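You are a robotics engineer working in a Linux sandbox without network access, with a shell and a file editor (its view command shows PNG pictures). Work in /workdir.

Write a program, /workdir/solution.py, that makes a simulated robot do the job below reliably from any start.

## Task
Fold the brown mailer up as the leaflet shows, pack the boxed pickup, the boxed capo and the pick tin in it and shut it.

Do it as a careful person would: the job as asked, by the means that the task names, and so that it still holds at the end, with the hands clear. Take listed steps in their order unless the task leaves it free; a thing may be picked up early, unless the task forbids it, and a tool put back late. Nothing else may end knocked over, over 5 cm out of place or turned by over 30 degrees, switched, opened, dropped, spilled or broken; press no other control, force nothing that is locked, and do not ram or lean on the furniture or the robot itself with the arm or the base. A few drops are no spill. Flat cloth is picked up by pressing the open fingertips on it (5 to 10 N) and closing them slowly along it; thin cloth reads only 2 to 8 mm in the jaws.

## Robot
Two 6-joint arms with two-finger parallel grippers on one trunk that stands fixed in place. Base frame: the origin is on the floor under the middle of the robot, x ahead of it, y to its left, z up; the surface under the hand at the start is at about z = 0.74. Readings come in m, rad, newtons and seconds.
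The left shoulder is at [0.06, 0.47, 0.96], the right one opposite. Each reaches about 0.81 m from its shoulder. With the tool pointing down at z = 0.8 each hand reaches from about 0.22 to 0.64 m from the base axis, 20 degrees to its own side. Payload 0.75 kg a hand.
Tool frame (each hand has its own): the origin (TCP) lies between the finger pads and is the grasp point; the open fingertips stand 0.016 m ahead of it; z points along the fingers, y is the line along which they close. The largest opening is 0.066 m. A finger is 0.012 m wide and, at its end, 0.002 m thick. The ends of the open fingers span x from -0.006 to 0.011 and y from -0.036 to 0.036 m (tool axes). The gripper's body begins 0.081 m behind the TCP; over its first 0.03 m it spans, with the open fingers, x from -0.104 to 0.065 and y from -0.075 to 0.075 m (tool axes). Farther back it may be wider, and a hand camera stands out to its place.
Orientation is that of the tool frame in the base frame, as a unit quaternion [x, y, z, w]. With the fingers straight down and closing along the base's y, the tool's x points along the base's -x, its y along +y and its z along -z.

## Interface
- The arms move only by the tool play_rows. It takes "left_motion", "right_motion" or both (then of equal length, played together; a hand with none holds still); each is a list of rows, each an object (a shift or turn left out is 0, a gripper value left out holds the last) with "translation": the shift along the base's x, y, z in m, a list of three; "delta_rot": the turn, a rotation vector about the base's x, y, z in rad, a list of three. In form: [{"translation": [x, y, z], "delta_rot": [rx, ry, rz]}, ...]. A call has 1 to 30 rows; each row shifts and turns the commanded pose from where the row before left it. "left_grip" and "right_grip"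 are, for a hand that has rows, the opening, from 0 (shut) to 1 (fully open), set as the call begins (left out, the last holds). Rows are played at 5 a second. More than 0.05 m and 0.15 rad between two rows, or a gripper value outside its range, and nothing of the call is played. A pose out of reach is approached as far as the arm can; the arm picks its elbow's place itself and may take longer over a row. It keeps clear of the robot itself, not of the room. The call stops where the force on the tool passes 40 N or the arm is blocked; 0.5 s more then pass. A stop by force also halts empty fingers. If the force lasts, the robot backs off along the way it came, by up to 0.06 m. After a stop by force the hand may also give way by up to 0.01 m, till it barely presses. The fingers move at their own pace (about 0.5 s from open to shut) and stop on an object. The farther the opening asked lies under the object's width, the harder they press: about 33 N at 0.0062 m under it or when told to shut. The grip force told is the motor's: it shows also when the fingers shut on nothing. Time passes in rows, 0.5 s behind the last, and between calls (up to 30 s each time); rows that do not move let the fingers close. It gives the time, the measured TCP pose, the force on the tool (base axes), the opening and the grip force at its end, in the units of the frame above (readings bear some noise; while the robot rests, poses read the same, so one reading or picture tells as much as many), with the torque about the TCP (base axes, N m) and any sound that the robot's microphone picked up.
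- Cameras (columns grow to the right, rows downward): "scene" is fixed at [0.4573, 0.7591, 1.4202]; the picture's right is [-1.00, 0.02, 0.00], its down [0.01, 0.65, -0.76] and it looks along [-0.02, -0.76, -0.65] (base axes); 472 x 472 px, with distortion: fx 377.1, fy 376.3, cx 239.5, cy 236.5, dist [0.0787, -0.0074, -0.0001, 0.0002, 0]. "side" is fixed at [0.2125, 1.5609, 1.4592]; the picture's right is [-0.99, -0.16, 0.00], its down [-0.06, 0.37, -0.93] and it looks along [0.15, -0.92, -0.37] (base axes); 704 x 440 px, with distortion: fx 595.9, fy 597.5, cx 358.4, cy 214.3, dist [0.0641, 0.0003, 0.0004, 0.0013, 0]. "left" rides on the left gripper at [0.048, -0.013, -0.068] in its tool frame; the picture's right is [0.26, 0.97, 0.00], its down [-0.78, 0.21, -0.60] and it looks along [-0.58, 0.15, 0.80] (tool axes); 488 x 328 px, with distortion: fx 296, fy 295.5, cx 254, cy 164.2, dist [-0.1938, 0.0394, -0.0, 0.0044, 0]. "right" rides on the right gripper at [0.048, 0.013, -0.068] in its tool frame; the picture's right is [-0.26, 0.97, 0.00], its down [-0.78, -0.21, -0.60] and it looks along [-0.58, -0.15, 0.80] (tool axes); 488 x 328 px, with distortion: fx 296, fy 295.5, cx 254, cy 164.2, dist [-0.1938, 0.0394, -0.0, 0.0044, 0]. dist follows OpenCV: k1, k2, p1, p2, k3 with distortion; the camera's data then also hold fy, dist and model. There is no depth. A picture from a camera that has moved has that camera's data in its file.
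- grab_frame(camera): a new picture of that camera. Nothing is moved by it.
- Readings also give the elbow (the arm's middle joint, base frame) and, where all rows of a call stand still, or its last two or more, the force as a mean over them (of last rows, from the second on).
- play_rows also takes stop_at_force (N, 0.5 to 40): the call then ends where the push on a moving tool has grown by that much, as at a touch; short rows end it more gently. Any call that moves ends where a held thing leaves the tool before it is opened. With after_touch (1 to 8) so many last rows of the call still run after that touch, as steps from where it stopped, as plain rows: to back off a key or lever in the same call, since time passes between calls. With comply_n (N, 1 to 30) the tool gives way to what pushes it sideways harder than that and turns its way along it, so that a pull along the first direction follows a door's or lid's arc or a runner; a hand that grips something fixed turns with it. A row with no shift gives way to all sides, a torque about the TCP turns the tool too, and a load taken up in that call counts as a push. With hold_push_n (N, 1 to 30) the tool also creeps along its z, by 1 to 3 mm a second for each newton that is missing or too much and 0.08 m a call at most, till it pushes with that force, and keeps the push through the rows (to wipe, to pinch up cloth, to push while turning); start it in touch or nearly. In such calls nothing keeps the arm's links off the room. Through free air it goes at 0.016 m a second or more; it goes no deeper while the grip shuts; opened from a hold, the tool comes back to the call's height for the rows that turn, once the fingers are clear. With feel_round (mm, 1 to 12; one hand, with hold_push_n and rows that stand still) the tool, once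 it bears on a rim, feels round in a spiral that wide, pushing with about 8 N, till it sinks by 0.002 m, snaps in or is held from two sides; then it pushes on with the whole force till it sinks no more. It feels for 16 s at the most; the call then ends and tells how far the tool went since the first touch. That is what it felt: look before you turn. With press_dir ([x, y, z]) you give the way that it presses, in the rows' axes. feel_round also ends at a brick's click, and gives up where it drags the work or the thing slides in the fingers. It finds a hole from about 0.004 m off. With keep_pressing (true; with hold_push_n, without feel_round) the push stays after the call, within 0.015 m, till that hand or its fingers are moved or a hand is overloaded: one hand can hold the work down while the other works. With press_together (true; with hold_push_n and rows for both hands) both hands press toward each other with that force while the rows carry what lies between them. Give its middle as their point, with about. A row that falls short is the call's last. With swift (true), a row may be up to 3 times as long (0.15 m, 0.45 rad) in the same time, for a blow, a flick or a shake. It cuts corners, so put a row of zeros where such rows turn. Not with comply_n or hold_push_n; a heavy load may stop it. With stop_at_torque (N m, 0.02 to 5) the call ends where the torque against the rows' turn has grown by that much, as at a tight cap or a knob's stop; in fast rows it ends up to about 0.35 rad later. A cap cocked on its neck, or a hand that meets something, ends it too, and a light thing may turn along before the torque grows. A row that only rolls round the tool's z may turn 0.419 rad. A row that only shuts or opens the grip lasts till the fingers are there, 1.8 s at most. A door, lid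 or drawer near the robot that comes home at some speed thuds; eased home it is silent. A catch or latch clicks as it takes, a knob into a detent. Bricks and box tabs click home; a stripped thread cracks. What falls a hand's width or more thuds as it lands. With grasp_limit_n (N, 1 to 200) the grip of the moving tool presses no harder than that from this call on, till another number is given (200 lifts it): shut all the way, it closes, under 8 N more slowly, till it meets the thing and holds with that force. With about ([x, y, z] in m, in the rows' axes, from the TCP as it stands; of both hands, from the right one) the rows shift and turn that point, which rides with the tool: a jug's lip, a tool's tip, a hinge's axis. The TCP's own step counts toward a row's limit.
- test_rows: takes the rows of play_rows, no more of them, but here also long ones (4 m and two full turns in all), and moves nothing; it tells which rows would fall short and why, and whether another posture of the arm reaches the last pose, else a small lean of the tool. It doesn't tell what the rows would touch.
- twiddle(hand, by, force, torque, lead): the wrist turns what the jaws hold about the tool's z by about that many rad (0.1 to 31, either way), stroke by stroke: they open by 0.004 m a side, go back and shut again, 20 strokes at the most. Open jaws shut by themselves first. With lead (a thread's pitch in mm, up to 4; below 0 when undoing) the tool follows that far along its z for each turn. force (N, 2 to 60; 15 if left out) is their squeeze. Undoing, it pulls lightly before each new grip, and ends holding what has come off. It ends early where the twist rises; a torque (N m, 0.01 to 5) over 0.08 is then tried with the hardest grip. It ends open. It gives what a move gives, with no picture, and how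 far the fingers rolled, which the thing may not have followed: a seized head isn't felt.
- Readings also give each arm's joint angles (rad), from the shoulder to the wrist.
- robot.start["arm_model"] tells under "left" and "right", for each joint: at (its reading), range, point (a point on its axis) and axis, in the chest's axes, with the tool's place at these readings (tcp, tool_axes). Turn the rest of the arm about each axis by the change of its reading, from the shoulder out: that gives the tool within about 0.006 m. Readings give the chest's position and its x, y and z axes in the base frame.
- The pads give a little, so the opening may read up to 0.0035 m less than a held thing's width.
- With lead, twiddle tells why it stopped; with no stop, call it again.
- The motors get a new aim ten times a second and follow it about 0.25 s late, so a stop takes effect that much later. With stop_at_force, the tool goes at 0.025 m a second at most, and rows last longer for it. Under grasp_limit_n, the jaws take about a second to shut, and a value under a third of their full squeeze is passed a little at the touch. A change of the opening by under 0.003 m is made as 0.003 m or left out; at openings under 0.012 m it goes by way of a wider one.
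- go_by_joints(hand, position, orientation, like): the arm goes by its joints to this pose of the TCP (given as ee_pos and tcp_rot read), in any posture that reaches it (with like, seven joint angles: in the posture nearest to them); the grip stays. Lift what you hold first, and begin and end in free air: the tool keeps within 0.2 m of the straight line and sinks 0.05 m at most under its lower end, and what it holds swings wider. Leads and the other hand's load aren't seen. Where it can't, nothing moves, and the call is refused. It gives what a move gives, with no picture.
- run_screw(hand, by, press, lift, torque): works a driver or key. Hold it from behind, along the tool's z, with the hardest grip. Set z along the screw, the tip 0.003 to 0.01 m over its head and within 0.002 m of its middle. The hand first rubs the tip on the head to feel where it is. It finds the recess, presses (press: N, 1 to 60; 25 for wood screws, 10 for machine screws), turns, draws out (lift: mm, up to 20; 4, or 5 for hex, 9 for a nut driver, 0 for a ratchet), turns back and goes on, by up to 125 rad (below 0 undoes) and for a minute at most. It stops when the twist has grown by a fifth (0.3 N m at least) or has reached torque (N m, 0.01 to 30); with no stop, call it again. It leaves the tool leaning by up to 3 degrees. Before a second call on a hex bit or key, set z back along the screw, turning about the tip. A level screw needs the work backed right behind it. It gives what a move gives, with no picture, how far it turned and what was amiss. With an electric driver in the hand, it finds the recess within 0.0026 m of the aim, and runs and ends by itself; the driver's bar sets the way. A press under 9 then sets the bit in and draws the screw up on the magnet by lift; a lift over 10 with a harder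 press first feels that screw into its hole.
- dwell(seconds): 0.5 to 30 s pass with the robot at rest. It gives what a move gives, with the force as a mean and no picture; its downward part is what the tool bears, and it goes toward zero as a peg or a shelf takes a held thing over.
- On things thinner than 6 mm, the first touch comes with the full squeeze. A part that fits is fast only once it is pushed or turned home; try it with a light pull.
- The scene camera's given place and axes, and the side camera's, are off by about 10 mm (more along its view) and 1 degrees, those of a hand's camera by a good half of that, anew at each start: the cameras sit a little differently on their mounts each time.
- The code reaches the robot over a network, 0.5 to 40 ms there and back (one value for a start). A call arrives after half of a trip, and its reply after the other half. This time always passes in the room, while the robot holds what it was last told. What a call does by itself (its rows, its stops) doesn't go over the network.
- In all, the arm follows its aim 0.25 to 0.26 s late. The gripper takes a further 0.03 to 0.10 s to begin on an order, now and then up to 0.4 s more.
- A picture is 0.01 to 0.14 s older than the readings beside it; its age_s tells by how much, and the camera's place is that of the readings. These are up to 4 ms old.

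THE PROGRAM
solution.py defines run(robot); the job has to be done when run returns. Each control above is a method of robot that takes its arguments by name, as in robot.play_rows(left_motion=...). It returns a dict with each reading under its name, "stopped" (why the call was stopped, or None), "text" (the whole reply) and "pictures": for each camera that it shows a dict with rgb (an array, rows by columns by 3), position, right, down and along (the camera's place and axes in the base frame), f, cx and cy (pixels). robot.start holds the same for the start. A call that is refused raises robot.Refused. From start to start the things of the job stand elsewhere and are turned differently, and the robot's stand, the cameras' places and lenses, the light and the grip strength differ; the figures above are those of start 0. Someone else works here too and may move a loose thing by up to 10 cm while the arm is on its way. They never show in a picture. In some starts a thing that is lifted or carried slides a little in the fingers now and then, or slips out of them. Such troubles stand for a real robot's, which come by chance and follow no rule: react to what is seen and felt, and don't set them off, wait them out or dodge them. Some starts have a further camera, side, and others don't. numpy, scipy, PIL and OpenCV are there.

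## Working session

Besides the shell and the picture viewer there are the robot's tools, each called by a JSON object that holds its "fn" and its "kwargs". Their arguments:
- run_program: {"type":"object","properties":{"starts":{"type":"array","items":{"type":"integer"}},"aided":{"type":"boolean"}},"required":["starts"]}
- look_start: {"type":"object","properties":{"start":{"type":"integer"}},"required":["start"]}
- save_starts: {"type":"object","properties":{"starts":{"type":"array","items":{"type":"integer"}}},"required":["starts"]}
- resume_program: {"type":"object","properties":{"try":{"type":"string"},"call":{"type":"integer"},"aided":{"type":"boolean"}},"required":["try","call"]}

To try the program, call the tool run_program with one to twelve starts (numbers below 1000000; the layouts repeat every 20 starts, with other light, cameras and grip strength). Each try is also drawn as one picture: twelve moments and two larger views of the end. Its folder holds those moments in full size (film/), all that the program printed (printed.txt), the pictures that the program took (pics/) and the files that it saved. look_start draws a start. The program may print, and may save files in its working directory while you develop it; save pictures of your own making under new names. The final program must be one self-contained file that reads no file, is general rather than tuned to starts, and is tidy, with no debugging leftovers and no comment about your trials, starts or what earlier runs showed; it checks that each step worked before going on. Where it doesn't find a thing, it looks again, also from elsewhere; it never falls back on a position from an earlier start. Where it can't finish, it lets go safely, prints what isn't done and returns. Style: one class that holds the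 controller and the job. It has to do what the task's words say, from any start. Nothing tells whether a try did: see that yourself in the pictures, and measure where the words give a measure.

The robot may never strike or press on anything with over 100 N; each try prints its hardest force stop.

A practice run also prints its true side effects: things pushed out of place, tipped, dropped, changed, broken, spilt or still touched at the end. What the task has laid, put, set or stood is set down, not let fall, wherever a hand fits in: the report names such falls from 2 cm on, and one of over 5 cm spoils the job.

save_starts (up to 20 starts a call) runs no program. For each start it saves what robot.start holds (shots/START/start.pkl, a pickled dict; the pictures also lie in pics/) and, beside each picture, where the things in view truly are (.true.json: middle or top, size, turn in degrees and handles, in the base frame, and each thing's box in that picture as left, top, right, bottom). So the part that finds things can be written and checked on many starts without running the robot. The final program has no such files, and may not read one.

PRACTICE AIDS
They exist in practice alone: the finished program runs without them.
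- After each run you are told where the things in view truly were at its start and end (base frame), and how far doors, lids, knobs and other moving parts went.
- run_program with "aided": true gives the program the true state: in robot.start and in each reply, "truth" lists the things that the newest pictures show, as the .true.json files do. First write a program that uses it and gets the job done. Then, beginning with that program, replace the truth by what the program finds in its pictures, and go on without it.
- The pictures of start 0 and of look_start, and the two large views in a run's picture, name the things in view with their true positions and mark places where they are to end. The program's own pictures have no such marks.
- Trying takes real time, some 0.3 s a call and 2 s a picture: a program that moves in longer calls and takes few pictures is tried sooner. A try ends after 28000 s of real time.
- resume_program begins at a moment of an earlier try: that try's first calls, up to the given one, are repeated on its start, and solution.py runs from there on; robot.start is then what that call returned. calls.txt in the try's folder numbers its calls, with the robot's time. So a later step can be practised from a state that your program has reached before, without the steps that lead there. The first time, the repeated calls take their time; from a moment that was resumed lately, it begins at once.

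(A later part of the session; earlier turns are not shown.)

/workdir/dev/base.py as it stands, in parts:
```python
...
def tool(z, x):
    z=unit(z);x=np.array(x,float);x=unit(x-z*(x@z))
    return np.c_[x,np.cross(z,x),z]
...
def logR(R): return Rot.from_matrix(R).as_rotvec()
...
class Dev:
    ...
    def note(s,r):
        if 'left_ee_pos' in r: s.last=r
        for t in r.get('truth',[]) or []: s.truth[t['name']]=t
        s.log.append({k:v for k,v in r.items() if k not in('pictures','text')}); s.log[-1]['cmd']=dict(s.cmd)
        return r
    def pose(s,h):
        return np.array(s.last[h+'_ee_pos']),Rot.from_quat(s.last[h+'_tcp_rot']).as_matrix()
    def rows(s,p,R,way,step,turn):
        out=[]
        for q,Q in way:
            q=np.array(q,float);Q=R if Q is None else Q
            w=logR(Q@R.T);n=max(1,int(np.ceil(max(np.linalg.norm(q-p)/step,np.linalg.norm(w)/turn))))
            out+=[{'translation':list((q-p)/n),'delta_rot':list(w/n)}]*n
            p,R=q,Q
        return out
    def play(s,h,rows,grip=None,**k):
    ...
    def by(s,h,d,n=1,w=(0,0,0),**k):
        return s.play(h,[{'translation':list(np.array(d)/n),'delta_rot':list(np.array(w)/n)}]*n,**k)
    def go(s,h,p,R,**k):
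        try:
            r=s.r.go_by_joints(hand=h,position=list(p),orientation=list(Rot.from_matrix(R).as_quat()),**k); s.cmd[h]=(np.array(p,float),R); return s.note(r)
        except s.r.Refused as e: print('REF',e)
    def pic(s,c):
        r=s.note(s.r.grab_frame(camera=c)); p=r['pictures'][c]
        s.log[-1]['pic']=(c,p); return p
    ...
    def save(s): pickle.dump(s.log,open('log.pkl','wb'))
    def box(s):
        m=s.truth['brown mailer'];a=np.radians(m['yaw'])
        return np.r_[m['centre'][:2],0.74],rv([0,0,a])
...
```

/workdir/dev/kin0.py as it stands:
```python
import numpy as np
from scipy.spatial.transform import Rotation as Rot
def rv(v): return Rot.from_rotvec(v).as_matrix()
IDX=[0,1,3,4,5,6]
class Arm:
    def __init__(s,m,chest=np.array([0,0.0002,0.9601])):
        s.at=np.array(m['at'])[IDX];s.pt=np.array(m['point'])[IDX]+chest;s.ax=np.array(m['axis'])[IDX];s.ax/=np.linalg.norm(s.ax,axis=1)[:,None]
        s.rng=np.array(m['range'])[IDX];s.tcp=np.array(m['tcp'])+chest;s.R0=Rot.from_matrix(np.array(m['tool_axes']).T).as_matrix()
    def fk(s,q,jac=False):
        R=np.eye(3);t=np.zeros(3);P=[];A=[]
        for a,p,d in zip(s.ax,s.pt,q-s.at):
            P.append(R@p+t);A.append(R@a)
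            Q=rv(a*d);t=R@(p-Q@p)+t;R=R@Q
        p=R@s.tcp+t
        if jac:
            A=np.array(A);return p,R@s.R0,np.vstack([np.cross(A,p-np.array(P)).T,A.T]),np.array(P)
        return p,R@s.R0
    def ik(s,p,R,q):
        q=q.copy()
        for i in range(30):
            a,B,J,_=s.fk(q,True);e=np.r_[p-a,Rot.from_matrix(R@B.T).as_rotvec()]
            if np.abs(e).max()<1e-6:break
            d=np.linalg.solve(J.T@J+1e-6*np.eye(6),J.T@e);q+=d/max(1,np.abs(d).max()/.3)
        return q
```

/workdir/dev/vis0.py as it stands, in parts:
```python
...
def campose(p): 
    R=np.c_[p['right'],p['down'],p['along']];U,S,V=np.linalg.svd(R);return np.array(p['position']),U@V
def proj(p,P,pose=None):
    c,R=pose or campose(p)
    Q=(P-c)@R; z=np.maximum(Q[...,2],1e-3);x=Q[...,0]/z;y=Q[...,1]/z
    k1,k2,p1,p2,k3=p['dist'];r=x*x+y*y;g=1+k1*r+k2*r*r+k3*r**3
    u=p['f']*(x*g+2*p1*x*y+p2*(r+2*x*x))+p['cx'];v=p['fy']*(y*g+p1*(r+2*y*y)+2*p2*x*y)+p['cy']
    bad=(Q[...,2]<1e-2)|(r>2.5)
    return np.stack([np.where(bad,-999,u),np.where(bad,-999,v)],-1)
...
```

View /workdir/tmp/a.png

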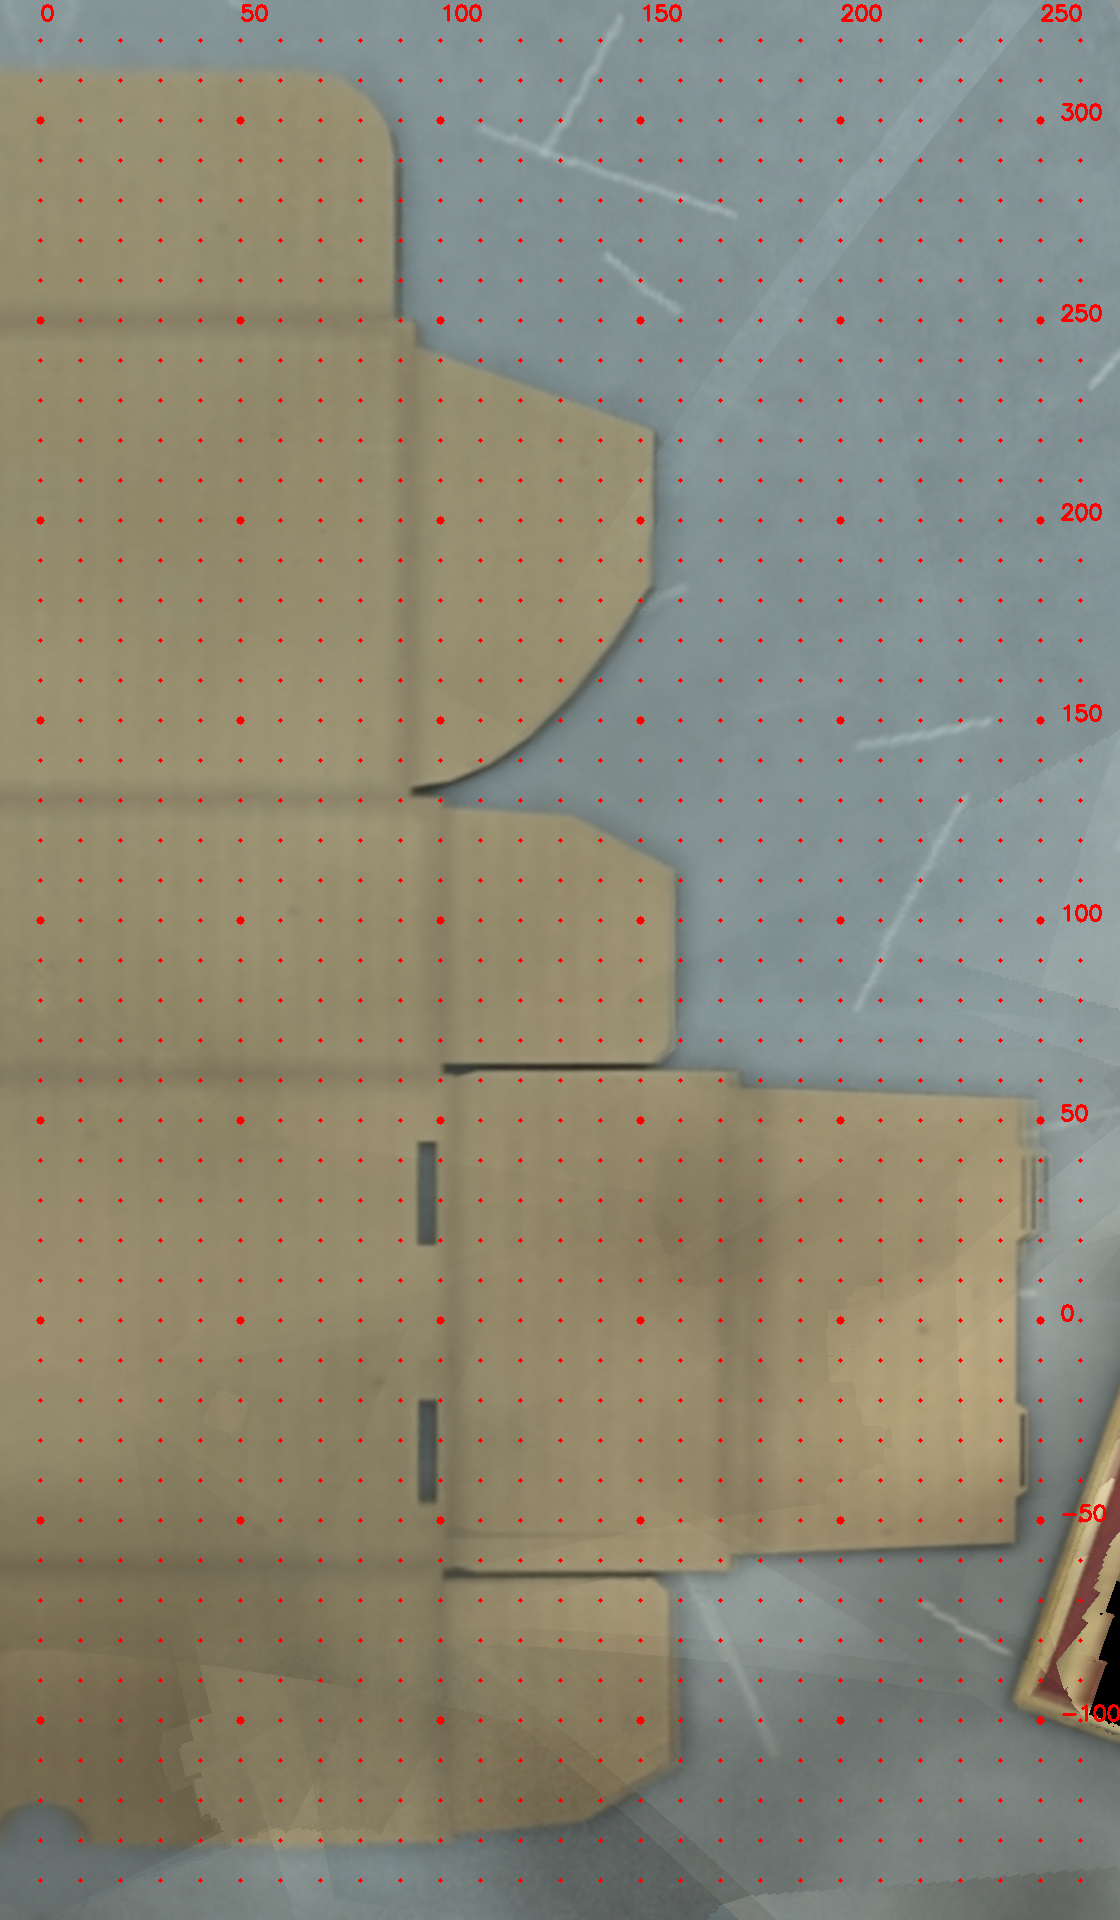

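```bash
cd /workdir; python3 - <<'E'
import numpy as np
H=np.array([(0,312.3),(70,312.3),(79,309.5),(86,302),(88.5,292),(88.5,250),(93,250),(93,243.5),(153,222.3),(153,183.5),(143,169),(132,155.5),(122,145.5),(112,138.7),(102,134.5),(100,128.3),(133,126),(158.5,113),(158.5,69),(160,62.3),(172.4,62.3),(174,58.3),(244.5,55.5),(244.5,44.5),(247.3,43.5),(247.3,21),(244.5,20),(244.5,-20),(247.3,-21),(247.3,-43.5),(244.5,-44.5),(244.5,-55.5),(174,-58.3),(172.4,-62.3),(160,-62.3),(158.5,-69),(158.5,-113),(133,-126),(100,-128.3),(100,-130.7),(13,-130.7)])/1000
np.save('tmp/half.npy',H)
E
python3 dev/flatfit.py >/dev/null; cat > tmp/err.py <<'E'
import sys;sys.path.insert(0,'dev')
from kin0 import *;from vis0 import *
from scipy.optimize import least_squares
F=pickle.load(open('tmp/fits.pkl','rb'))
for run in ['004_start13','004_start33']:
  L=pickle.load(open(f'runs/{run}/log.pkl','rb'))
  for h in ['left','right']:
    A=Arm(L[0]['arm_model'][h])
    S=[f for f in F if f[0]==run and f[1]==h and f[5]>140 and f[6]<.5 and f[7][:3].max()<.0012]
    print(run,h,len(S));D=[]
    for _,_,l,p,ps,n,res,sd in S:
        t=np.array(l[h+'_ee_pos']);T=Rot.from_quat(l[h+'_tcp_rot']).as_matrix();c,R=campose(p)
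        mc=T.T@(c-t);mR=T.T@R;q=A.ik(t,T,np.array(l[h+'_joint angles'])[IDX])
        Tt=ps[1]@mR.T;tt=ps[0]-Tt@mc
        D.append((q,mc,mR,ps,t,T))
        if run=='004_start13' and len(D)<9:print(q.round(2),'dTCP',((tt-t)*1000).round(1),'rot base',np.degrees(Rot.from_matrix(Tt@T.T).as_rotvec()).round(1),'tool',np.degrees(Rot.from_matrix(T.T@Tt).as_rotvec()).round(1))
    def f(x,mode):
        r=[]
        for q,mc,mR,ps,t,T in D:
            dq=x[6:12].copy()*(mode>0)
            if mode>1:
                _,_,J,P=A.fk(q,True);tau=np.array([np.cross(J[3:,j],t-0.1*T[:,2]-P[j])[2] for j in range(6)]);dq=dq-x[12:18]*tau
            a,B=A.fk(q+dq);c=a+B@(mc+x[:3]);R=B@rv(x[3:6])@mR
            Bt=ps[1]@(rv(x[3:6])@mR).T;at=ps[0]-Bt@(mc+x[:3])
            r.append(np.r_[(at-a)*1000,np.degrees(Rot.from_matrix(ps[1]@R.T).as_rotvec())*3])
        return np.array(r)
    for mode in(0,1,2):
        s=least_squares(lambda x:np.r_[f(x,mode).ravel(),x[:3]/.01,x[3:]/.1],np.zeros(18),loss='soft_l1');r=f(s.x,mode)
        print(mode,'mount',(s.x[:3]*1000).round(1),np.degrees(s.x[3:6]).round(1),'dq',np.degrees(s.x[6:12]).round(1),s.x[12:].round(2),'res mm',r[:,:3].std(0).round(1),'deg',(r[:,3:].std(0)/3).round(2))
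E
python3 tmp/err.py
```

```text
004_start13 left 18
[0.75 0.5  1.92 1.26 0.67 0.08] dTCP [-11.1   7.6  14.1] rot base [ 2.5 -0.6 -2.2] tool [-2.9 -0.   1.7]
[ 0.65  0.5   1.52  0.14  0.97 -0.28] dTCP [-11.9  12.6  12.2] rot base [ 1.7 -1.  -0.9] tool [-1.7  0.7  1.2]
[ 0.46  0.15  2.03  0.66  0.9  -0.37] dTCP [-10.7  10.8  12.7] rot base [ 2.8 -0.5 -1.6] tool [-2.6  1.5  1.4]
[0.67 0.8  1.18 0.94 1.06 0.92] dTCP [-6.6  6.2 12.8] rot base [ 2.9 -0.6 -1.8] tool [-2.9 -1.7  0.9]
[ 1.13  0.77  1.12 -0.16  1.12  0.12] dTCP [-9.2  8.1 12.8] rot base [ 2.3 -2.1 -0.1] tool [-2.9  1.   0.7]
[ 0.71  0.69  1.37  0.87  1.09 -0.03] dTCP [-8.1 10.8 10. ] rot base [ 3.1 -1.1 -1.6] tool [-3.5  0.8  0.8]
[0.7  0.41 1.67 0.59 0.99 0.91] dTCP [-6.8  6.  15.9] rot base [ 2.2 -0.1 -1.1] tool [-2.2 -0.9  0.6]
[ 0.57  0.19  2.31  1.32  0.84 -1.64] dTCP [-9.6 15.4  2.5] rot base [ 2.3 -1.  -1.8] tool [-0.6  2.6  1.5]
0 mount [ 12.3  -2.6 -13.8] [-2.3  0.1  1.1] dq [0. 0. 0. 0. 0. 0.] [0. 0. 0. 0. 0. 0.] res mm [2.2 2.4 2.4] deg [0.58 0.95 0.72]
1 mount [ 10.4  -4.4 -16.7] [-1.1 -0.  -0.1] dq [ 0.6  0.3 -0.2 -2.   0.4  0.4] [0. 0. 0. 0. 0. 0.] res mm [0.9 2.  0.9] deg [0.43 0.33 0.29]
2 mount [ 10.   -4.6 -15.7] [-0.9  0.1 -0.1] dq [ 0.6 -0.4 -0.2 -2.1  0.4  0.6] [ 0.    0.02  0.01  0.09  0.16 -0.  ] res mm [0.9 2.  0.8] deg [0.39 0.23 0.28]
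004_start13 right 15
[1.02 0.67 1.3  0.27 0.78 0.65] dTCP [ 0.9 -1.3 -4.2] rot base [-2.4  0.2  1.6] tool [ 2.1  1.4 -1.5]
[ 0.26  0.43  1.87  1.03  1.09 -0.53] dTCP [-2.3  9.6 -4. ] rot base [-0.5  0.4  2.8] tool [ 0.5  2.4 -1.4]
[0.67 0.84 1.1  0.58 1.13 0.58] dTCP [ 0.2  0.1 -1.4] rot base [-1.6  1.3  2.1] tool [ 2.2  1.7 -0.8]
[ 1.02  0.59  1.32  0.2   1.   -0.02] dTCP [ 1.1 -0.4 -5. ] rot base [-2.2 -0.3  0.9] tool [ 1.3  1.8 -1. ]
[ 0.99  0.84  1.    0.13  1.01 -0.25] dTCP [ 1.1 -1.9 -5. ] rot base [-2.  -0.3  1.3] tool [ 0.6  1.8 -1.4]
[0.88 0.8  1.08 0.22 0.76 0.17] dTCP [-0.2  1.5 -3.1] rot base [-2.5  0.6  0.8] tool [ 1.4  2.2 -0.9]
[ 0.78  0.31  2.19  1.93  0.41 -2.08] dTCP [-2.3  9.6  0.2] rot base [ 0.3 -0.5  3.1] tool [-2.1  0.1 -2.3]
[0.82 0.53 1.39 0.36 1.28 0.08] dTCP [ 2.  -2.6 -5.7] rot base [-1.  -0.1  2.2] tool [ 1.1  1.2 -1.8]
0 mount [-2.2 -0.6  3.2] [ 0.8  1.7 -1.4] dq [0. 0. 0. 0. 0. 0.] [0. 0. 0. 0. 0. 0.] res mm [2.4 3.5 1.7] deg [1.1  0.76 0.82]
1 mount [-3.2  1.6  2.8] [-0.1  0.6  0.6] dq [ 0.1  0.4 -0.7 -1.6  1.5 -1.1] [0. 0. 0. 0. 0. 0.] res mm [0.9 2.3 1.7] deg [0.36 0.4  0.38]
2 mount [-2.9  1.3  3.5] [-0.1  0.5 -0.2] dq [ 0.1  1.6 -1.5 -1.6  1.6 -0.2] [-0.   -0.04  0.05  0.04  0.07  0.  ] res mm [0.8 2.1 1.2] deg [0.35 0.4  0.41]
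004_start33 left 18
0 mount [-4.  -1.5  6.8] [-1.4  0.1  1.3] dq [0. 0. 0. 0. 0. 0.] [0. 0. 0. 0. 0. 0.] res mm [2.  1.6 2.5] deg [0.6  0.97 0.63]
1 mount [-5.2 -2.9  4.8] [-0.1 -0.1  0.3] dq [ 0.5  0.3 -0.4 -2.1  0.5  0.7] [0. 0. 0. 0. 0. 0.] res mm [0.6 1.4 1.2] deg [0.44 0.17 0.17]
2 mount [-5.3 -2.9  4.9] [-0.1 -0.1  0.3] dq [ 0.5  0.2 -0.3 -2.2  0.5  0.8] [ 0.    0.   -0.01 -0.    0.06  0.  ] res mm [0.6 1.4 1.1] deg [0.43 0.17 0.16]
004_start33 right 15
0 mount [-1.9  4.2 -2.3] [ 0.7  1.3 -2.7] dq [0. 0. 0. 0. 0. 0.] [0. 0. 0. 0. 0. 0.] res mm [1.9 3.3 2.6] deg [1.14 0.78 0.68]
1 mount [-4.7  3.6 -1.3] [-0.1  0.  -2.3] dq [ 0.3 -0.  -0.1 -1.4  1.4  0.6] [0. 0. 0. 0. 0. 0.] res mm [1.  1.2 1.6] deg [0.27 0.38 0.18]
2 mount [-4.8  4.  -0.9] [-0.1 -0.  -1.8] dq [ 0.3  0.7 -0.4 -1.4  1.6  0.2] [-0.   -0.02  0.01  0.01  0.05 -0.  ] res mm [1.  1.2 1.3] deg [0.26 0.38 0.19]
```

```bash
cd /workdir; cat > tmp/fr2.py <<'E'
import sys;sys.path.insert(0,'dev')
from kin0 import *;import pickle,cv2
np.set_printoptions(precision=1,suppress=True,linewidth=200)
L=pickle.load(open(f'runs/004_start33/log.pkl','rb'))
h='left'
A=Arm(L[0]['arm_model'][h]);prev=None;n=0
for l in L:
    if h+'_ee_pos' in l and h in l['cmd']:
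        q=np.array(l[h+'_joint angles'])[IDX]
        qm=A.ik(np.array(l[h+'_ee_pos']),Rot.from_quat(l[h+'_tcp_rot']).as_matrix(),q)
        qc=A.ik(*l['cmd'][h],q)
        J=A.fk(qm,True)[2];tau=J.T@np.r_[l[h+'_contact_force'],l[h+'_wrist_torque']]
        if prev is not None and n<26: print((qc-prev)*1000,'err',(qc-qm)*1000,'tau',tau.round(2)*10,np.array(l['cmd'][h][0]-l[h+'_ee_pos'])*1000)
        prev=qc;n+=1
E
python3 tmp/fr2.py
```

```text
[ 0.  0. -0. -0.  0.  0.] err [ -2.3 -20.1  -1.8  -1.2   1.3   2.2] tau [  0.2   3.4 -17.6   0.6 -13.4   0.2] [1.  0.5 6.9]
[ 135.2  797.3 -510.8 1212.6 -297.9  304. ] err [  0.3  -6.9 -13.2   8.3  -2.6  -1.6] tau [20.8 -7.  21.7 -5.8 21.  -0.4] [ 4.5 -4.2  8.4]
[-13.   10.2  -8.9  -4.3   9.   -6.1] err [ -0.7  -6.9 -13.8   2.3   2.1  -4.6] tau [ 18.7 -10.5  23.4  -5.6  19.2   0.1] [ 4.1 -3.3  8.2]
[   43.9  -318.2   337.2 -1591.6  -295.5   707.1] err [  5.3 -32.4   1.9  -8.9  -2.1   0.8] tau [  2.6  11.5 -27.9  -0.6 -18.4   0.7] [ 2.3 -4.3 14.9]
[ 8.7  0.9  4.  -6.2 -2.  14.3] err [  4.1 -30.9   3.8  -8.8  -3.7   8.5] tau [ -1.5  10.5 -26.3  -1.8 -16.3   0.4] [ 2.1 -3.5 13.8]
[   17.4    64.1    72.2  1657.1    72.8 -1496.6] err [  2.5  -6.   -5.5  13.4   6.1 -10.4] tau [  5.  -14.8  -3.2  -0.    3.   -0.9] [ 0.3 -3.9  5.7]
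[ -6.9  12.6 -10.   -0.4   3.7  -6.1] err [  1.2  -6.1 -14.4   4.2  -2.7   0.6] tau [12.5 -7.2 19.6 -4.6 10.6 -0.3] [ 4.7 -4.7  7. ]
[  -95.1   -38.5  -395.7 -1130.6   298.2  -368. ] err [ -1.1 -35.2 -14.5  -3.8  -2.9  -1.6] tau [ 2.2 35.8 20.3  0.4 -0.4  0.8] [ 7.2 -4.  22. ]
[-4.3  1.9 -8.3  0.4  6.9 -3.7] err [ -1.4 -32.7 -13.5  -2.7  -2.4   0. ] tau [-1.9 27.7 20.  -1.1  2.1  0.6] [ 6.6 -3.5 20.6]
[-186.2 -351.5  541.   533.4  -82.   -78. ] err [  0.5 -30.9   0.3   7.8  -0.7   1.8] tau [-10.5   9.9 -25.3   1.3 -18.8  -0.8] [ 1.4 -1.9 12.3]
[-14.9   7.8 -15.   -4.   13.4  -6.8] err [ -0.6 -21.7 -17.    2.3   5.8   1.7] tau [ 4.5 16.  17.1 -2.5  1.2  0.6] [ 5.2 -3.  13.2]
[ 224.2  662.2 -856.8  284.2  148.4 1298.2] err [  2.2  -5.6 -25.3   2.7   4.9   9.7] tau [29.8  1.  33.1 -6.6 29.5 -0.7] [ 3.2 -5.  12. ]
[  5.7 -17.6  24.2   3.5  -8.1  -2.7] err [  5.7 -26.7  -3.5   2.7  -3.8   6.1] tau [-19.8  -5.  -27.7   4.2 -20.9  -0.7] [ 0.3 -4.5 16.9]
[  450.4   -50.2   -66.  -1120.9    63.5  -805.4] err [ -1.5 -41.8  -0.7  -6.1  -1.7  -9.7] tau [  9.   -2.7 -46.5   1.5 -37.    0.8] [ 3.8 -3.5 24.1]
[  6.7   6.5 -36.    1.   30.2   1.7] err [ -0.2 -34.4 -23.7  -1.9   9.   -7.6] tau [-3.3 30.3 19.5  1.6  2.2  0. ] [ 4.  -7.1 26.9]
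[-423.3  -76.8  282.8 1049.4  -53.3 -145.8] err [ -1.6 -36.7  -0.7   9.6   6.3  -5.8] tau [-22.5   7.3 -32.5   3.3 -32.1  -0.5] [ 1.7 -2.3 21.1]
[ 11.4 -25.6  37.1   6.3 -15.1  -2.7] err [  2.3 -37.6  -1.    4.9  -1.7  -6.1] tau [-21.   11.1 -33.3   4.3 -29.9  -0.3] [ 1.5 -3.5 20.6]
[-284.8 -451.   689.  -247.5 -218.8 1234.1] err [ -4.5 -24.5  -2.8  -2.7   6.7   2.3] tau [-12.1   5.2 -32.4   4.6 -22.1   0.5] [2.7 0.3 9.5]
[ -6.7 -10.9  15.3   1.5  -0.4  -8.9] err [ -8.5 -25.6  -2.1   3.7   5.4  -5.2] tau [ -7.8   4.2 -28.4   4.2 -17.7   0.1] [ 3.7  0.7 10. ]
[ 269.9  240.9 -466.4  -48.8  138.7 -290.3] err [  1.3   0.9 -31.7  -4.9  13.3  -3.1] tau [ 9.2  9.2 36.  -4.6 18.7  0.5] [ 4.9 -5.1  8.5]
[-7.7 -6.5 -8.8 -5.3 16.5  3.3] err [ -3.4  -7.2 -29.8  -4.6  14.9   2.6] tau [ 9.6  9.5 27.4 -2.5 13.   0.6] [ 6.3 -3.5 11.8]
[-233.4  294.6 -286.1 -387.9  421.5  591.3] err [ -2.9  -7.2 -15.7  -4.6   7.4  -1.2] tau [ 4.   9.7 38.9 -1.4 23.8 -0.2] [ 5.1 -0.2  6.6]
[-8.2 -4.   5.1 -2.7  0.4 -7.5] err [ -5.5 -12.3  -6.8  -2.9   4.4  -8.5] tau [ 1.5 -0.1 11.3  0.9  7.3  0.5] [4.1 1.2 7. ]
[  269.3   207.2  -470.7    96.    122.8 -1362. ] err [  0.6  -1.3 -27.4   7.2  11.1  -6.1] tau [11.8 15.  45.  -2.5 35.9  0.4] [ 2.6 -4.6  8.5]
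[  0.4 -21.   57.8   0.4 -35.4 -10.4] err [  0.7 -19.8 -13.2   7.6   6.4  -6.4] tau [-13.1 -17.3 -42.3  -0.6 -30.6  -0. ] [ 2.3 -4.5 14.3]
```

```bash
cd /workdir; cat > tmp/fr3.py <<'E'
import sys;sys.path.insert(0,'dev')
from kin0 import *;import pickle,cv2
from scipy.optimize import least_squares
np.set_printoptions(precision=1,suppress=True,linewidth=200)
for run in ['004_start13','004_start33']:
 L=pickle.load(open(f'runs/{run}/log.pkl','rb'))
 for h in ['left','right']:
  A=Arm(L[0]['arm_model'][h]);prev=None;Q=[];Ms=[];I=[];G=[];Ji=[]
  for l in L:
    if h+'_ee_pos' in l and h in l['cmd']:
        q=np.array(l[h+'_joint angles'])[IDX]
        qm=A.ik(np.array(l[h+'_ee_pos']),Rot.from_quat(l[h+'_tcp_rot']).as_matrix(),q)
        p,R=l['cmd'][h]
        if prev is None:qc=A.ik(p,R,q);Q.append(qc)
        elif np.allclose(p,prev[0]):continue
        else:
            w=Rot.from_matrix(R@prev[1].T).as_rotvec();n=10 if np.linalg.norm(w)>.01 else 1
            for u in np.arange(1,n+1)/n:qc=A.ik(prev[0]+u*(p-prev[0]),rv(w*u)@prev[1],qc);Q.append(qc)
        Ms.append(qm);I.append(len(Q)-1);prev=(p,R)
  Q=np.array(Q);Ms=np.array(Ms)
  for q in Q:
    t,T,J,P=A.fk(q,True);g=lambda c,j:np.cross(J[3:,j],c-P[j])[2]
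    G.append([[g(t-.1*T[:,2],j),g(P[4],j)*(j<3),g(P[2],j)*(j<2)] for j in range(6)]);Ji.append(np.linalg.inv(J))
  G=np.array(G);Ji=np.array(Ji)
  def sim(x):
    b=x[:6];tgt=Q+(G*x[6:24].reshape(6,3)).sum(2)+Ji@x[24:30];o=[];q=tgt[0]
    for t in tgt:q=np.clip(q,t-b,t+b);o.append(q)
    return (np.array(o)[I]-Ms)[1:]
  s=least_squares(lambda x:np.r_[sim(x).ravel()*1000,x*5],np.r_[[.005]*6,np.zeros(24)],loss='soft_l1');r=sim(s.x)
  print(run,h,'b',s.x[:6]*1000,'g',s.x[6:24].reshape(6,3)[1:5].ravel()*1000,'off',s.x[24:]*1000,'res',r.std(0)*1000)
  if h=='left' and run[-2:]=='33':print((r*1000).T.round(0).astype(int)[:,:44])
E
python3 tmp/fr3.py
```

```text
004_start13 left b [ 3.  14.2  8.3  2.8  3.1  2.7] g [-93.   70.3 -52.4  41.1 -53.9  -0.  -97.2  -0.   -0.  -56.5  -0.   -0. ] off [-1.   1.  -0.1  1.7  3.3  2.4] res [2.3 3.6 4.2 3.9 4.1 5.3]
004_start13 right b [ 1.5 15.5  8.3  3.6  5.   5.1] g [  -7.3  -30.9  -15.2   83.5 -130.1    0.   -60.5   -0.     0.  -131.2   -0.     0. ] off [ 1.7  0.3  1.7  2.9 -2.5  1.9] res [2.5 3.8 4.2 4.8 4.7 5.9]
004_start33 left b [ 2.6 14.6  7.8  4.   4.6  3.4] g [-49.1  12.4 -28.6  59.7 -63.9   0.  -83.6   0.    0.  -33.7   0.   -0. ] off [-1.3  1.5 -0.5  1.7  3.4  2.1] res [2.9 3.  4.2 3.1 4.1 5.1]
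[[ -3   1   2   1   0   3   1   0   1   0  -1   3  -4  -2   0  -1  -4  -8  -2  -2  -2  -5  -3  -3  -3  -2  -1   2  -1   2   6   3   0   1   1   1   7   5   2   4   3   1  -1  -1]
 [  1   1   1   2  -2  -2  -1   0  -3  -2   2  -2  -5  -4  -2  -2   4   2   4   3  -1  -2   5   8   0  -2  -5  -5   5   1  -1  -1  -2  -1   5   4   3   3  -4  -4   3   2  -1   1]
 [  4   3  -1   1  -1   0   1   2  -2  -4  -5   1   1  -6   2   2  -5  -4 -16 -14   3   7  -3  -5  -3  -3   0   2  -2   5   2   3   1  -1  -4   0   0   1   1   0   2   2  -5  -2]
 [  3   1  -2  -2   9   0   0   1   0  -2  -4  -4   1   4   3  -2  -2   3  -3  -3  -2   0   2   3  -4  -7  -2   1   7   1  -3   0   2  -1   0   1   2  -3  -2  -1  -3  -2   0   0]
 [  0  -5   4   3   0  -9  -5  -6   4   2  -3  -3   2   3  -1   0   2   2   8  10   0  -3   1   6   3   3  -3  -3  -4  -7   4   3  -4  -4  -2  -1  -8  -4  -5   1  -5  -6   4   0]
 [ -6  -3  -2   5  -8   3   3   4   6   6   4   3  -4  -4  -4  -4   0  -1   1   3  -5  -5  -3  -3   4   4   8  -3  -7   0   7   3  -2   0   0   2   5   0   3   4   1  -2  -4  -8]]
004_start33 right b [ 1.5 14.8  8.3  3.1  1.8  3.7] g [ 11.2 -71.8  31.8 -19.9 -19.    0.  -98.9  -0.    0.  -85.8  -0.   -0. ] off [ 1.8  0.8  2.2  5.6 -3.2  0.5] res [2.8 5.2 5.4 4.6 5.1 5. ]
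```

```bash
cd /workdir; cat > dev/ctl.py <<'E'
BAND=np.array([.002,.0145,.008,.0035,.004,.0035])
TIP=np.array([0.0025,0,0.016])
class Ctl(Dev):
    def setup(s,dq):
        s.dq={h:np.radians(v) for h,v in dq.items()};s.bias={};s.side={};s.goal={}
        for h,sg in(('left',1),('right',-1)):
            s.go(h,[0.33,0.3*sg,0.95],tool([0,0,-1],[-1,0,0]))
            s.side[h]=np.zeros(6);s.bias[h]=np.zeros(6);s.goal[h]=s.tip(h);s.learn(h,1)
    def q(s,h): return s.arm[h].ik(*s.pose(h),np.array(s.last[h+'_joint angles'])[IDX])
    def tip(s,h):
        p,R=s.arm[h].fk(s.q(h)+s.dq[h]);return p+R@TIP,R
    def sag(s,h,q):
        t,T,J,P=s.arm[h].fk(q,True);g=np.cross(J[3:].T,t-.1*T[:,2]-P)[:,2]
        return g*np.array([0,.045,.025,.08,.06,0])
    def learn(s,h,gain):
        q=s.q(h);qc=s.arm[h].ik(*s.cmd[h],q)
        s.bias[h]+=gain*(qc-q-s.sag(h,q)-BAND*s.side[h]-s.bias[h])
    def plan(s,h,way,step,turn,start=None):
        A=s.arm[h];p,R=start or s.goal[h];q=s.q(h);c=s.cmd[h];rows=[];side=s.side[h].copy()
        q=A.ik(p-R@TIP,R,q+s.dq[h])-s.dq[h]
        for a,B in way:
            a=np.array(a,float);B=R if B is None else B
            w=logR(B@R.T);n=max(1,int(np.ceil(max(np.linalg.norm(a-p)/step,np.linalg.norm(w)/turn))))
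            for u in np.arange(1,n+1)/n:
                T=rv(w*u)@R;t=p+u*(a-p)-T@TIP
                qn=A.ik(t,T,q+s.dq[h])
                if np.linalg.norm(A.fk(qn)[0]-t)>1e-3 or (qn<A.rng[:,0]).any() or (qn>A.rng[:,1]).any():print('UNREACH',h,t,qn)
                qn=qn-s.dq[h]
                side=np.clip(side+(qn-q)/0.002,-1,1);q=qn
                cn=A.fk(q+s.sag(h,q)+s.bias[h]+BAND*side)
                rows.append({'translation':list(cn[0]-c[0]),'delta_rot':list(logR(cn[1]@c[1].T))});c=cn
            p,R=a,B
        s.side[h]=side;s.goal[h]=(p,R)
        return rows
    def mv(s,h,way,grip=None,step=0.025,turn=0.1,fix=0,**k):
        r=s.play(h,s.plan(h,way,step,turn),grip,**k)
        for i in range(fix):
            e=np.linalg.norm(s.tip(h)[0]-s.goal[h][0])
            if e<0.0008:break
            s.learn(h,0.8);r=s.play(h,s.plan(h,[s.goal[h]],step,turn,s.tip(h)))
        return r
    def both(s,wl,wr,step=0.02,turn=0.1,**k):
        a=s.plan('left',wl,step,turn);b=s.plan('right',wr,step,turn);z={'translation':[0,0,0],'delta_rot':[0,0,0]}
        n=max(len(a),len(b));a+=[z]*(n-len(a));b+=[z]*(n-len(b))
        for i in range(0,n,30):
            for h,rows in(('left',a),('right',b)):
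                p,R=s.cmd[h]
                for w in rows[i:i+30]: p=p+w['translation'];R=rv(w['delta_rot'])@R
                s.cmd[h]=(p,R)
            r=s.note(s.r.play_rows(left_motion=a[i:i+30],right_motion=b[i:i+30],**k))
            if r['stopped']:print('STOP',r['stopped'])
    def st(s,h,tag=''):
        o,M=s.box();p=s.tip(h)[0]
        print(tag,h[0],(M.T@(p-o)*1000).round(1),'err',(M.T@(p-s.goal[h][0])*1000).round(1),'F',(M.T@s.last[h+'_contact_force']).round(0))
    def look(s,tag,*cams):
        seen={}
        for c in cams:
            s.pic(c);s.log[-1]['tag']=tag
            for t in s.log[-1].get('truth',[]):
                if 'now' in t:seen[''.join(w[0] for w in t['name'].split()[2:])]=t['now']
        m=s.truth['brown mailer']
        print(tag,m['centre'],m['yaw'],m['tilt'],' '.join(f'{k}={v:.0f}' for k,v in seen.items() if abs(v)>.5))
DQ33={'left':[.5,.3,-.4,-2.1,.5,.7],'right':[.3,0,-.1,-1.4,1.4,.6]}
E
cat > dev/e3.py <<'E'
def run(robot):
    d=Ctl(robot);d.setup(DQ33)
    o,M=d.box();W=lambda *p:o+M@(np.array(p)/1000);T=lambda z,x:M@tool(z,x)
    # gripper shape
    d.mv('left',[([0.35,0.14,0.88],tool([0,-0.81,-0.58],[0,0.58,-0.81]))],grip=1,fix=3)
    for a in (0,np.pi/2,-np.pi/2):
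        d.mv('right',[([0.37,-0.06,0.84],rv([0,0,a])@tool([0,0,-1],[-1,0,0]))],grip=0.5,fix=3);d.st('right');d.pic('left')
    d.mv('left',[([0.35,0.2,0.96],None)],grip=1,fix=3)
    for a in (-np.pi/2,0):
        d.mv('right',[([0.37,-0.06,0.84],rv([0,0,a])@tool([0,0,-1],[-1,0,0]))],grip=0.5,fix=3);d.st('right');d.pic('left')
    for g in (1,.75,.5,.25,0):
        d.by('left',[0,0,0],3,grip=g);d.pic('left')
    # hold
    Rr=T([-.5,0,-1],[0,-1,0])
    d.mv('right',[(W(30,0,30),Rr)],grip=0,fix=4);d.st('right')
    for z in (15,10,5,0,-5,-10):
        d.mv('right',[(W(30,0,z),Rr)],step=.005);d.st('right',z)
    Rl=T([1,0,-1],[0,-1,0])
    lo=lambda R:R[:,1]*0.034*np.sign(R[2,1])
    d.mv('left',[(W(-255,0,80)+lo(Rl),Rl)],grip=1);d.mv('left',[(W(-255,0,15)+lo(Rl),Rl)],fix=4);d.st('left')
    for z in (8,4,0,-4):
        d.mv('left',[(W(-255,0,z)+lo(Rl),Rl)],step=.005);d.st('left',z)
    d.look('down','left','scene')
    for x in (-250,-245,-240,-235,-230,-220):
        d.mv('left',[(W(x,0,-4)+lo(Rl),Rl)],step=.005);d.st('left',x);d.look(x,'left')
    for z in (5,15,30):
        d.mv('left',[(W(-220,0,z)+lo(Rl),Rl)],step=.005);d.st('left',z);d.look(z,'left')
    d.look('end','scene','side')
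    d.save()
E
cat dev/base.py dev/ctl.py dev/e3.py > solution.py
```

```text
(no output)
```

{"fn": "run_program", "kwargs": {"starts": [33], "aided": true}}

```text
start 33: the program crashed; ended at 65 s after 59 calls; force stops 0; side effects: order box is still touched; picture: runs/005_start33/film.png
truly, at the start (base frame, m): brown mailer middle [0.318, 0.037, 0.741], turned -68.0 degrees; boxed pickup middle [0.357, -0.29, 0.76], turned -87.0 degrees; brown mailer inside top [0.321, 0.038, 0.743], turned -68.0 degrees; boxed capo middle [0.511, -0.283, 0.758], turned -87.0 degrees; pick tin middle [0.434, -0.286, 0.757], turned -87.0 degrees; brown mailer back wall middle [0.407, 0.073, 0.741], turned to -0.0 degrees (shut 90.0, open 0.0); brown mailer front wall middle [0.229, 0.001, 0.741], turned to 0.0 degrees (shut 90.0, open 0.0); brown mailer right outer wall middle [0.369, -0.091, 0.741], turned to 0.0 degrees (shut 90.0, open 0.0); brown mailer right back ear middle [0.453, -0.046, 0.741], turned to 0.0 degrees (shut 90.0, open 0.0); brown mailer left back ear middle [0.358, 0.19, 0.741], turned to 0.0 degrees (shut 90.0, open 0.0); brown mailer left outer wall middle [0.266, 0.165, 0.741], turned to 0.0 degrees (shut 90.0, open 0.0); brown mailer lid middle [0.495, 0.108, 0.741], turned to -0.0 degrees (shut 90.0, open 0.0); brown mailer right wall top middle [0.383, -0.126, 0.741], turned to 0.0 degrees (shut 90.0, open 0.0); brown mailer right front ear middle [0.277, -0.117, 0.741], turned to -0.0 degrees (shut 90.0, open 0.0); red goods board middle [0.432, -0.287, 0.744], turned -87.0 degrees; brown mailer left front ear middle [0.182, 0.12, 0.741], turned to -0.0 degrees (shut 90.0, open 0.0)
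truly, at the end (base frame, m): brown mailer middle [0.32, 0.042, 0.741], turned -68.0 degrees; boxed pickup middle [0.357, -0.29, 0.76], turned -87.0 degrees; brown mailer inside top [0.324, 0.044, 0.743], turned -68.0 degrees; boxed capo middle [0.511, -0.283, 0.758], turned -87.0 degrees; pick tin middle [0.434, -0.286, 0.757], turned -87.0 degrees; brown mailer back wall middle [0.41, 0.078, 0.741], turned to 0.0 degrees (shut 90.0, open 0.0); brown mailer right outer wall middle [0.371, -0.086, 0.742], turned to 0.0 degrees (shut 90.0, open 0.0); brown mailer left inner wall middle [0.242, 0.24, 0.742], turned to 0.0 degrees (shut 90.0, open 0.0); brown mailer front wall middle [0.231, 0.007, 0.742], turned to 0.0 degrees (shut 90.0, open 0.0); brown mailer left wall top middle [0.256, 0.206, 0.742], turned to 0.0 degrees (shut 90.0, open 0.0); brown mailer right back ear middle [0.455, -0.042, 0.742], turned to 0.0 degrees (shut 90.0, open 0.0); brown mailer right front ear middle [0.279, -0.111, 0.742], turned to 0.0 degrees (shut 90.0, open 0.0); brown mailer right wall top middle [0.385, -0.121, 0.742], turned to -0.0 degrees (shut 90.0, open 0.0); brown mailer left outer wall middle [0.27, 0.171, 0.741], turned to 0.0 degrees (shut 90.0, open 0.0); brown mailer left front ear middle [0.185, 0.126, 0.742], turned to 0.0 degrees (shut 90.0, open 0.0); brown mailer right inner wall middle [0.399, -0.156, 0.742], turned to -0.0 degrees (shut 90.0, open 0.0)
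truly, parts that move: brown mailer back wall turns from 90 (shut) to 0 (open) degrees: -0 at the start, -0 to -0 on the way, 0 at the end; brown mailer front wall turns from 90 (shut) to 0 (open) degrees: 0 at the start, 0 to 0 on the way, 0 at the end; brown mailer right outer wall turns from 90 (shut) to 0 (open) degrees: 0 at the start, 0 to 0 on the way, 0 at the end; brown mailer right back ear turns from 90 (shut) to 0 (open) degrees: 0 at the start, 0 to 0 on the way, 0 at the end; brown mailer left back ear turns from 90 (shut) to 0 (open) degrees: 0 at the start, 0 to 0 on the way, 0 at the end; brown mailer left outer wall turns from 90 (shut) to 0 (open) degrees: 0 at the start, 0 to 0 on the way, 0 at the end; brown mailer lid turns from 90 (shut) to 0 (open) degrees: -0 at the start, -0 to -0 on the way, -0 at the end; brown mailer right wall top turns from 90 (shut) to 0 (open) degrees: 0 at the start, 0 to 0 on the way, -0 at the end
 r [108.6  12.  100. ] err [-0.8  0.2  0. ] F [  8. -13.   0.]
 r [108.8  11.4 100.1] err [-0.7 -0.5  0.1] F [  7. -12.   0.]
 r [109.9  11.6  99.7] err [ 0.5 -0.3 -0.3] F [-9. 15. -2.]
 r [109.2  11.6  99.8] err [-0.2 -0.3 -0.2] F [ 6. -9.  2.]
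 r [108.4  11.8 100.9] err [-1.  -0.1  0.9] F [ 4. -7. -2.]
 r [29.6  1.1 32. ] err [-0.4  1.1  2. ] F [ 3. -4.  0.]
15 r [29.5  1.7 17.4] err [-0.5  1.7  2.4] F [ 5. -9.  5.]
10 r [29.4  1.1 11.5] err [-0.6  1.1  1.5] F [  5. -10.   5.]
5 r [28.3  2.8  8.1] err [-1.7  2.8  3.1] F [ 5. -6.  4.]
0 r [28.5  2.9  4.4] err [-2.5  3.3  4.4] F [ 5. -9.  8.]
-5 r [28.8  2.7  4.5] err [-3.6  4.8  9.5] F [  7. -10.  12.]
-10 r [29.   2.6  4.3] err [-4.9  6.3 14.3] F [ 7. -8. 16.]
Traceback (most recent call last):
  File "solution.py", line 162, in run
    d.mv('left',[(W(-255,0,80)+lo(Rl),Rl)],grip=1);d.mv('left',[(W(-255,0,15)+lo(Rl),Rl)],fix=4);d.st('left')
                                                   ~~~~^^^^^^^^^^^^^^^^^^^^^^^^^^^^^^^^^^^^^^^^^
  File "solution.py", line 119, in mv
    s.learn(h,0.8);r=s.play(h,s.plan(h,[s.goal[h]],step,turn,s.tip(h)))
                     ~~~~~~^^^^^^^^^^^^^^^^^^^^^^^^^^^^^^^^^^^^^^^^^^^^
  File "solution.py", line 58, in play
    r=s.note(s.r.play_rows(**a,**k))
             ~~~~~~~~~~~~~^^^^^^^^^
Refused: row 1 steps farther than a row can; nothing moved
```

```bash
cd /workdir; ls runs/005_start33/pics/*.png runs/005_start33/film; python3 -c "
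import cv2,numpy as np,glob
f=sorted(glob.glob('runs/005_start33/pics/*left.png'))[1:]
g=lambda a:(255*(a/255.)**.5).astype(np.uint8)
a=[g(cv2.imread(x)) for x in f[:5]]
e=cv2.imread(sorted(glob.glob('runs/005_start33/film/*'))[-1]);print(e.shape)
a.append(cv2.resize(e,(488,328)))
cv2.imwrite('tmp/a.png',cv2.resize(np.vstack([np.hstack(a[:3]),np.hstack(a[3:])]),None,fx=1.3,fy=1.3,interpolation=cv2.INTER_CUBIC))
"
```

```text
runs/005_start33/pics/000_left.png
runs/005_start33/pics/000_right.png
runs/005_start33/pics/000_scene.png
runs/005_start33/pics/000_side.png
runs/005_start33/pics/012_left.png
runs/005_start33/pics/018_left.png
runs/005_start33/pics/024_left.png
runs/005_start33/pics/033_left.png
runs/005_start33/pics/039_left.png
runs/005_start33/pics/041_left.png
runs/005_start33/pics/043_left.png
runs/005_start33/pics/046_left.png
runs/005_start33/pics/048_left.png
runs/005_start33/pics/050_left.png

runs/005_start33/film:
00_0s.png
01_8s.png
02_13s.png
03_19s.png
04_27s.png
05_32s.png
06_39s.png
07_45s.png
08_50s.png
09_55s.png
10_63s.png
11_65s.png
(400, 640, 3)
```

View /workdir/tmp/a.png

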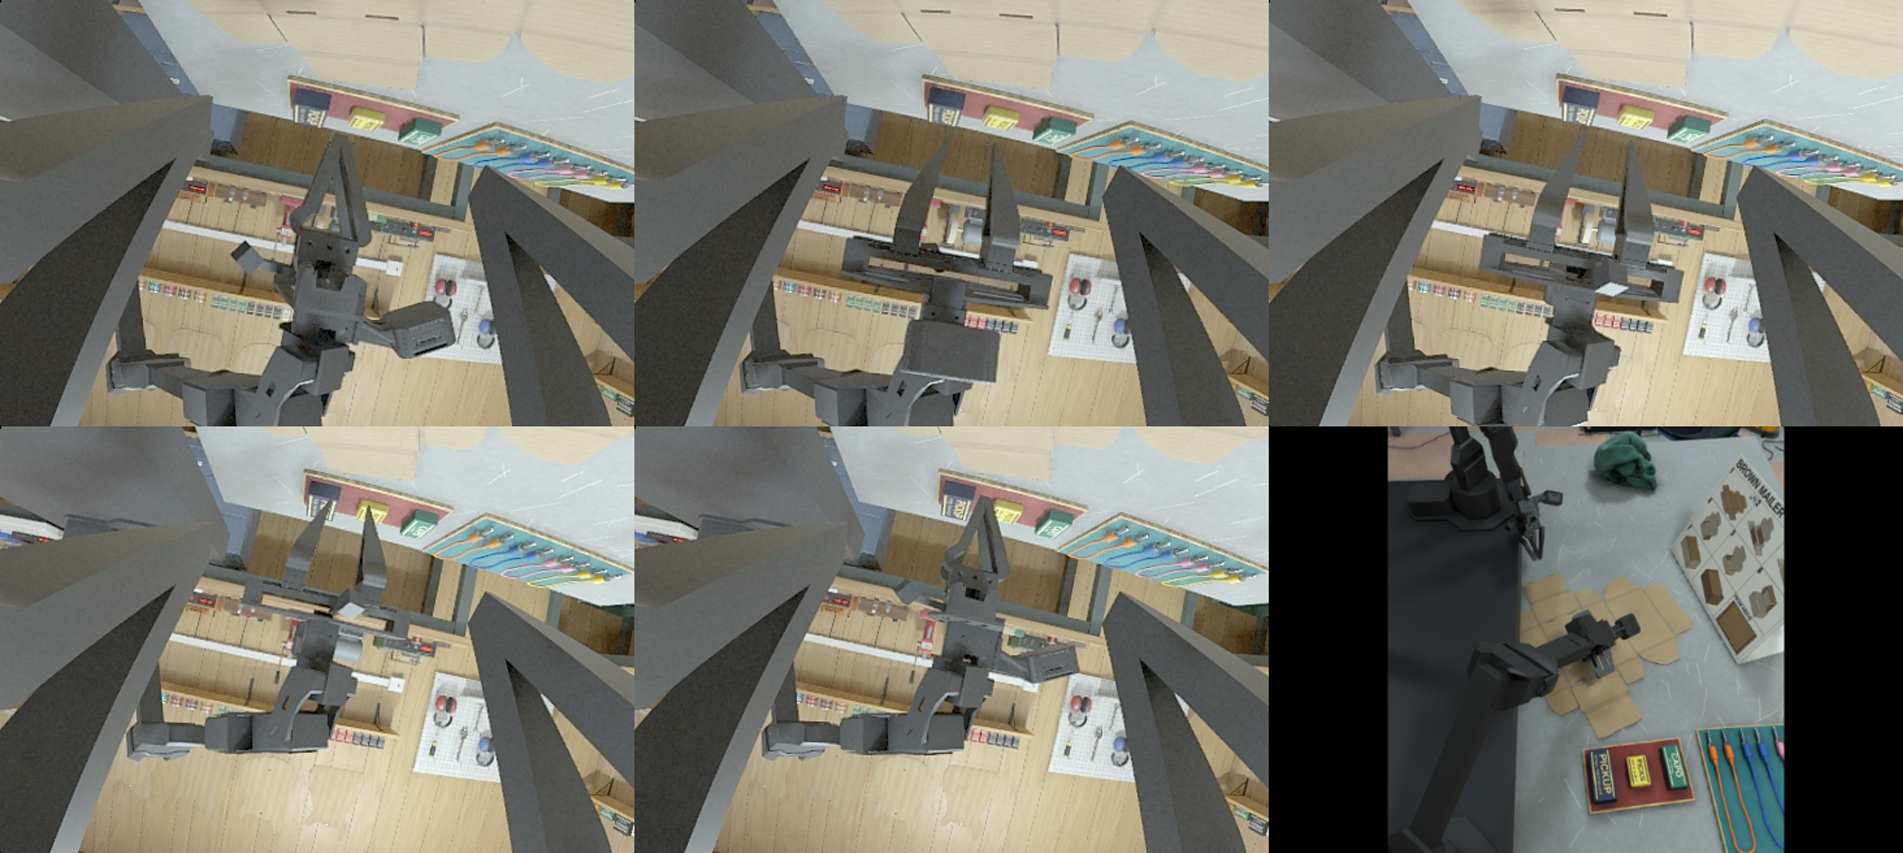

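```bash
cd /workdir; cat > tmp/gs.py <<'E'
import sys;sys.path.insert(0,'dev')
from vis0 import *;from kin0 import *
A=Arm(pickle.load(open('runs/004_start33/log.pkl','rb'))[0]['arm_model']['left'])
out=[]
for n,a,ax,off in (('012',0,0,0.02),('024',-np.pi/2,1,0.0)):
    p=json.load(open(f'runs/005_start33/pics/{n}_left.json'));p['rgb']=cv2.imread(f'runs/005_start33/pics/{n}_left.png')
    c,R=campose(p);mc=np.array([.048,-.013,-.068]);mR=Rot.from_matrix(np.array([[0.26,0.97,0],[-0.78,0.21,-0.60],[-0.58,0.15,0.80]]).T).as_matrix()
    T=R@mR.T;t=c-T@mc;q=A.ik(t,T,np.array([1,0,1.8,0.8,.5,0.]));t,T=A.fk(q+np.radians([.5,.3,-.4,-2.1,.5,.7]))
    ps=(t+T@(mc+[-.0052,-.0029,.0048]),T@mR)
    G=rv([0,0,a])@np.diag([-1,1,-1]);g=np.array([.37,-.06,.84])-G@[.0025,0,.016]
    U,Z=np.meshgrid(np.arange(-.12,.12,.0003),np.arange(-.26,.03,.0003));P=np.zeros(U.shape+(3,));P[...,ax]=U;P[...,1-ax]=off;P[...,2]=Z
    uv=proj(p,P@G.T+g,ps).astype(np.float32);im=cv2.remap(p['rgb'],uv[...,0],uv[...,1],cv2.INTER_CUBIC);im=(255*(im/255.)**.6).astype(np.uint8)
    for x in np.arange(-.12,.12,.01):
        for z in np.arange(-.26,.03,.01):cv2.circle(im,(int(round((x+.12)/.0003)),int(round((z+.26)/.0003))),1 if (round(x*100)%5 or round(z*100)%5) else 4,(0,0,255),-1)
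    for x in (-.1,-.05,0,.05,.1):cv2.putText(im,f'{"xy"[ax]}{x*1000:.0f}',(int((x+.12)/.0003),960),0,.6,(0,0,255),2)
    for z in np.arange(-.25,.01,.05):cv2.putText(im,f'{z*1000:.0f}',(0,int((z+.26)/.0003)),0,.6,(0,0,255),2)
    out.append(im)
cv2.imwrite('tmp/a.png',np.hstack(out))
E
python3 tmp/gs.py
```

```text
(no output)
```

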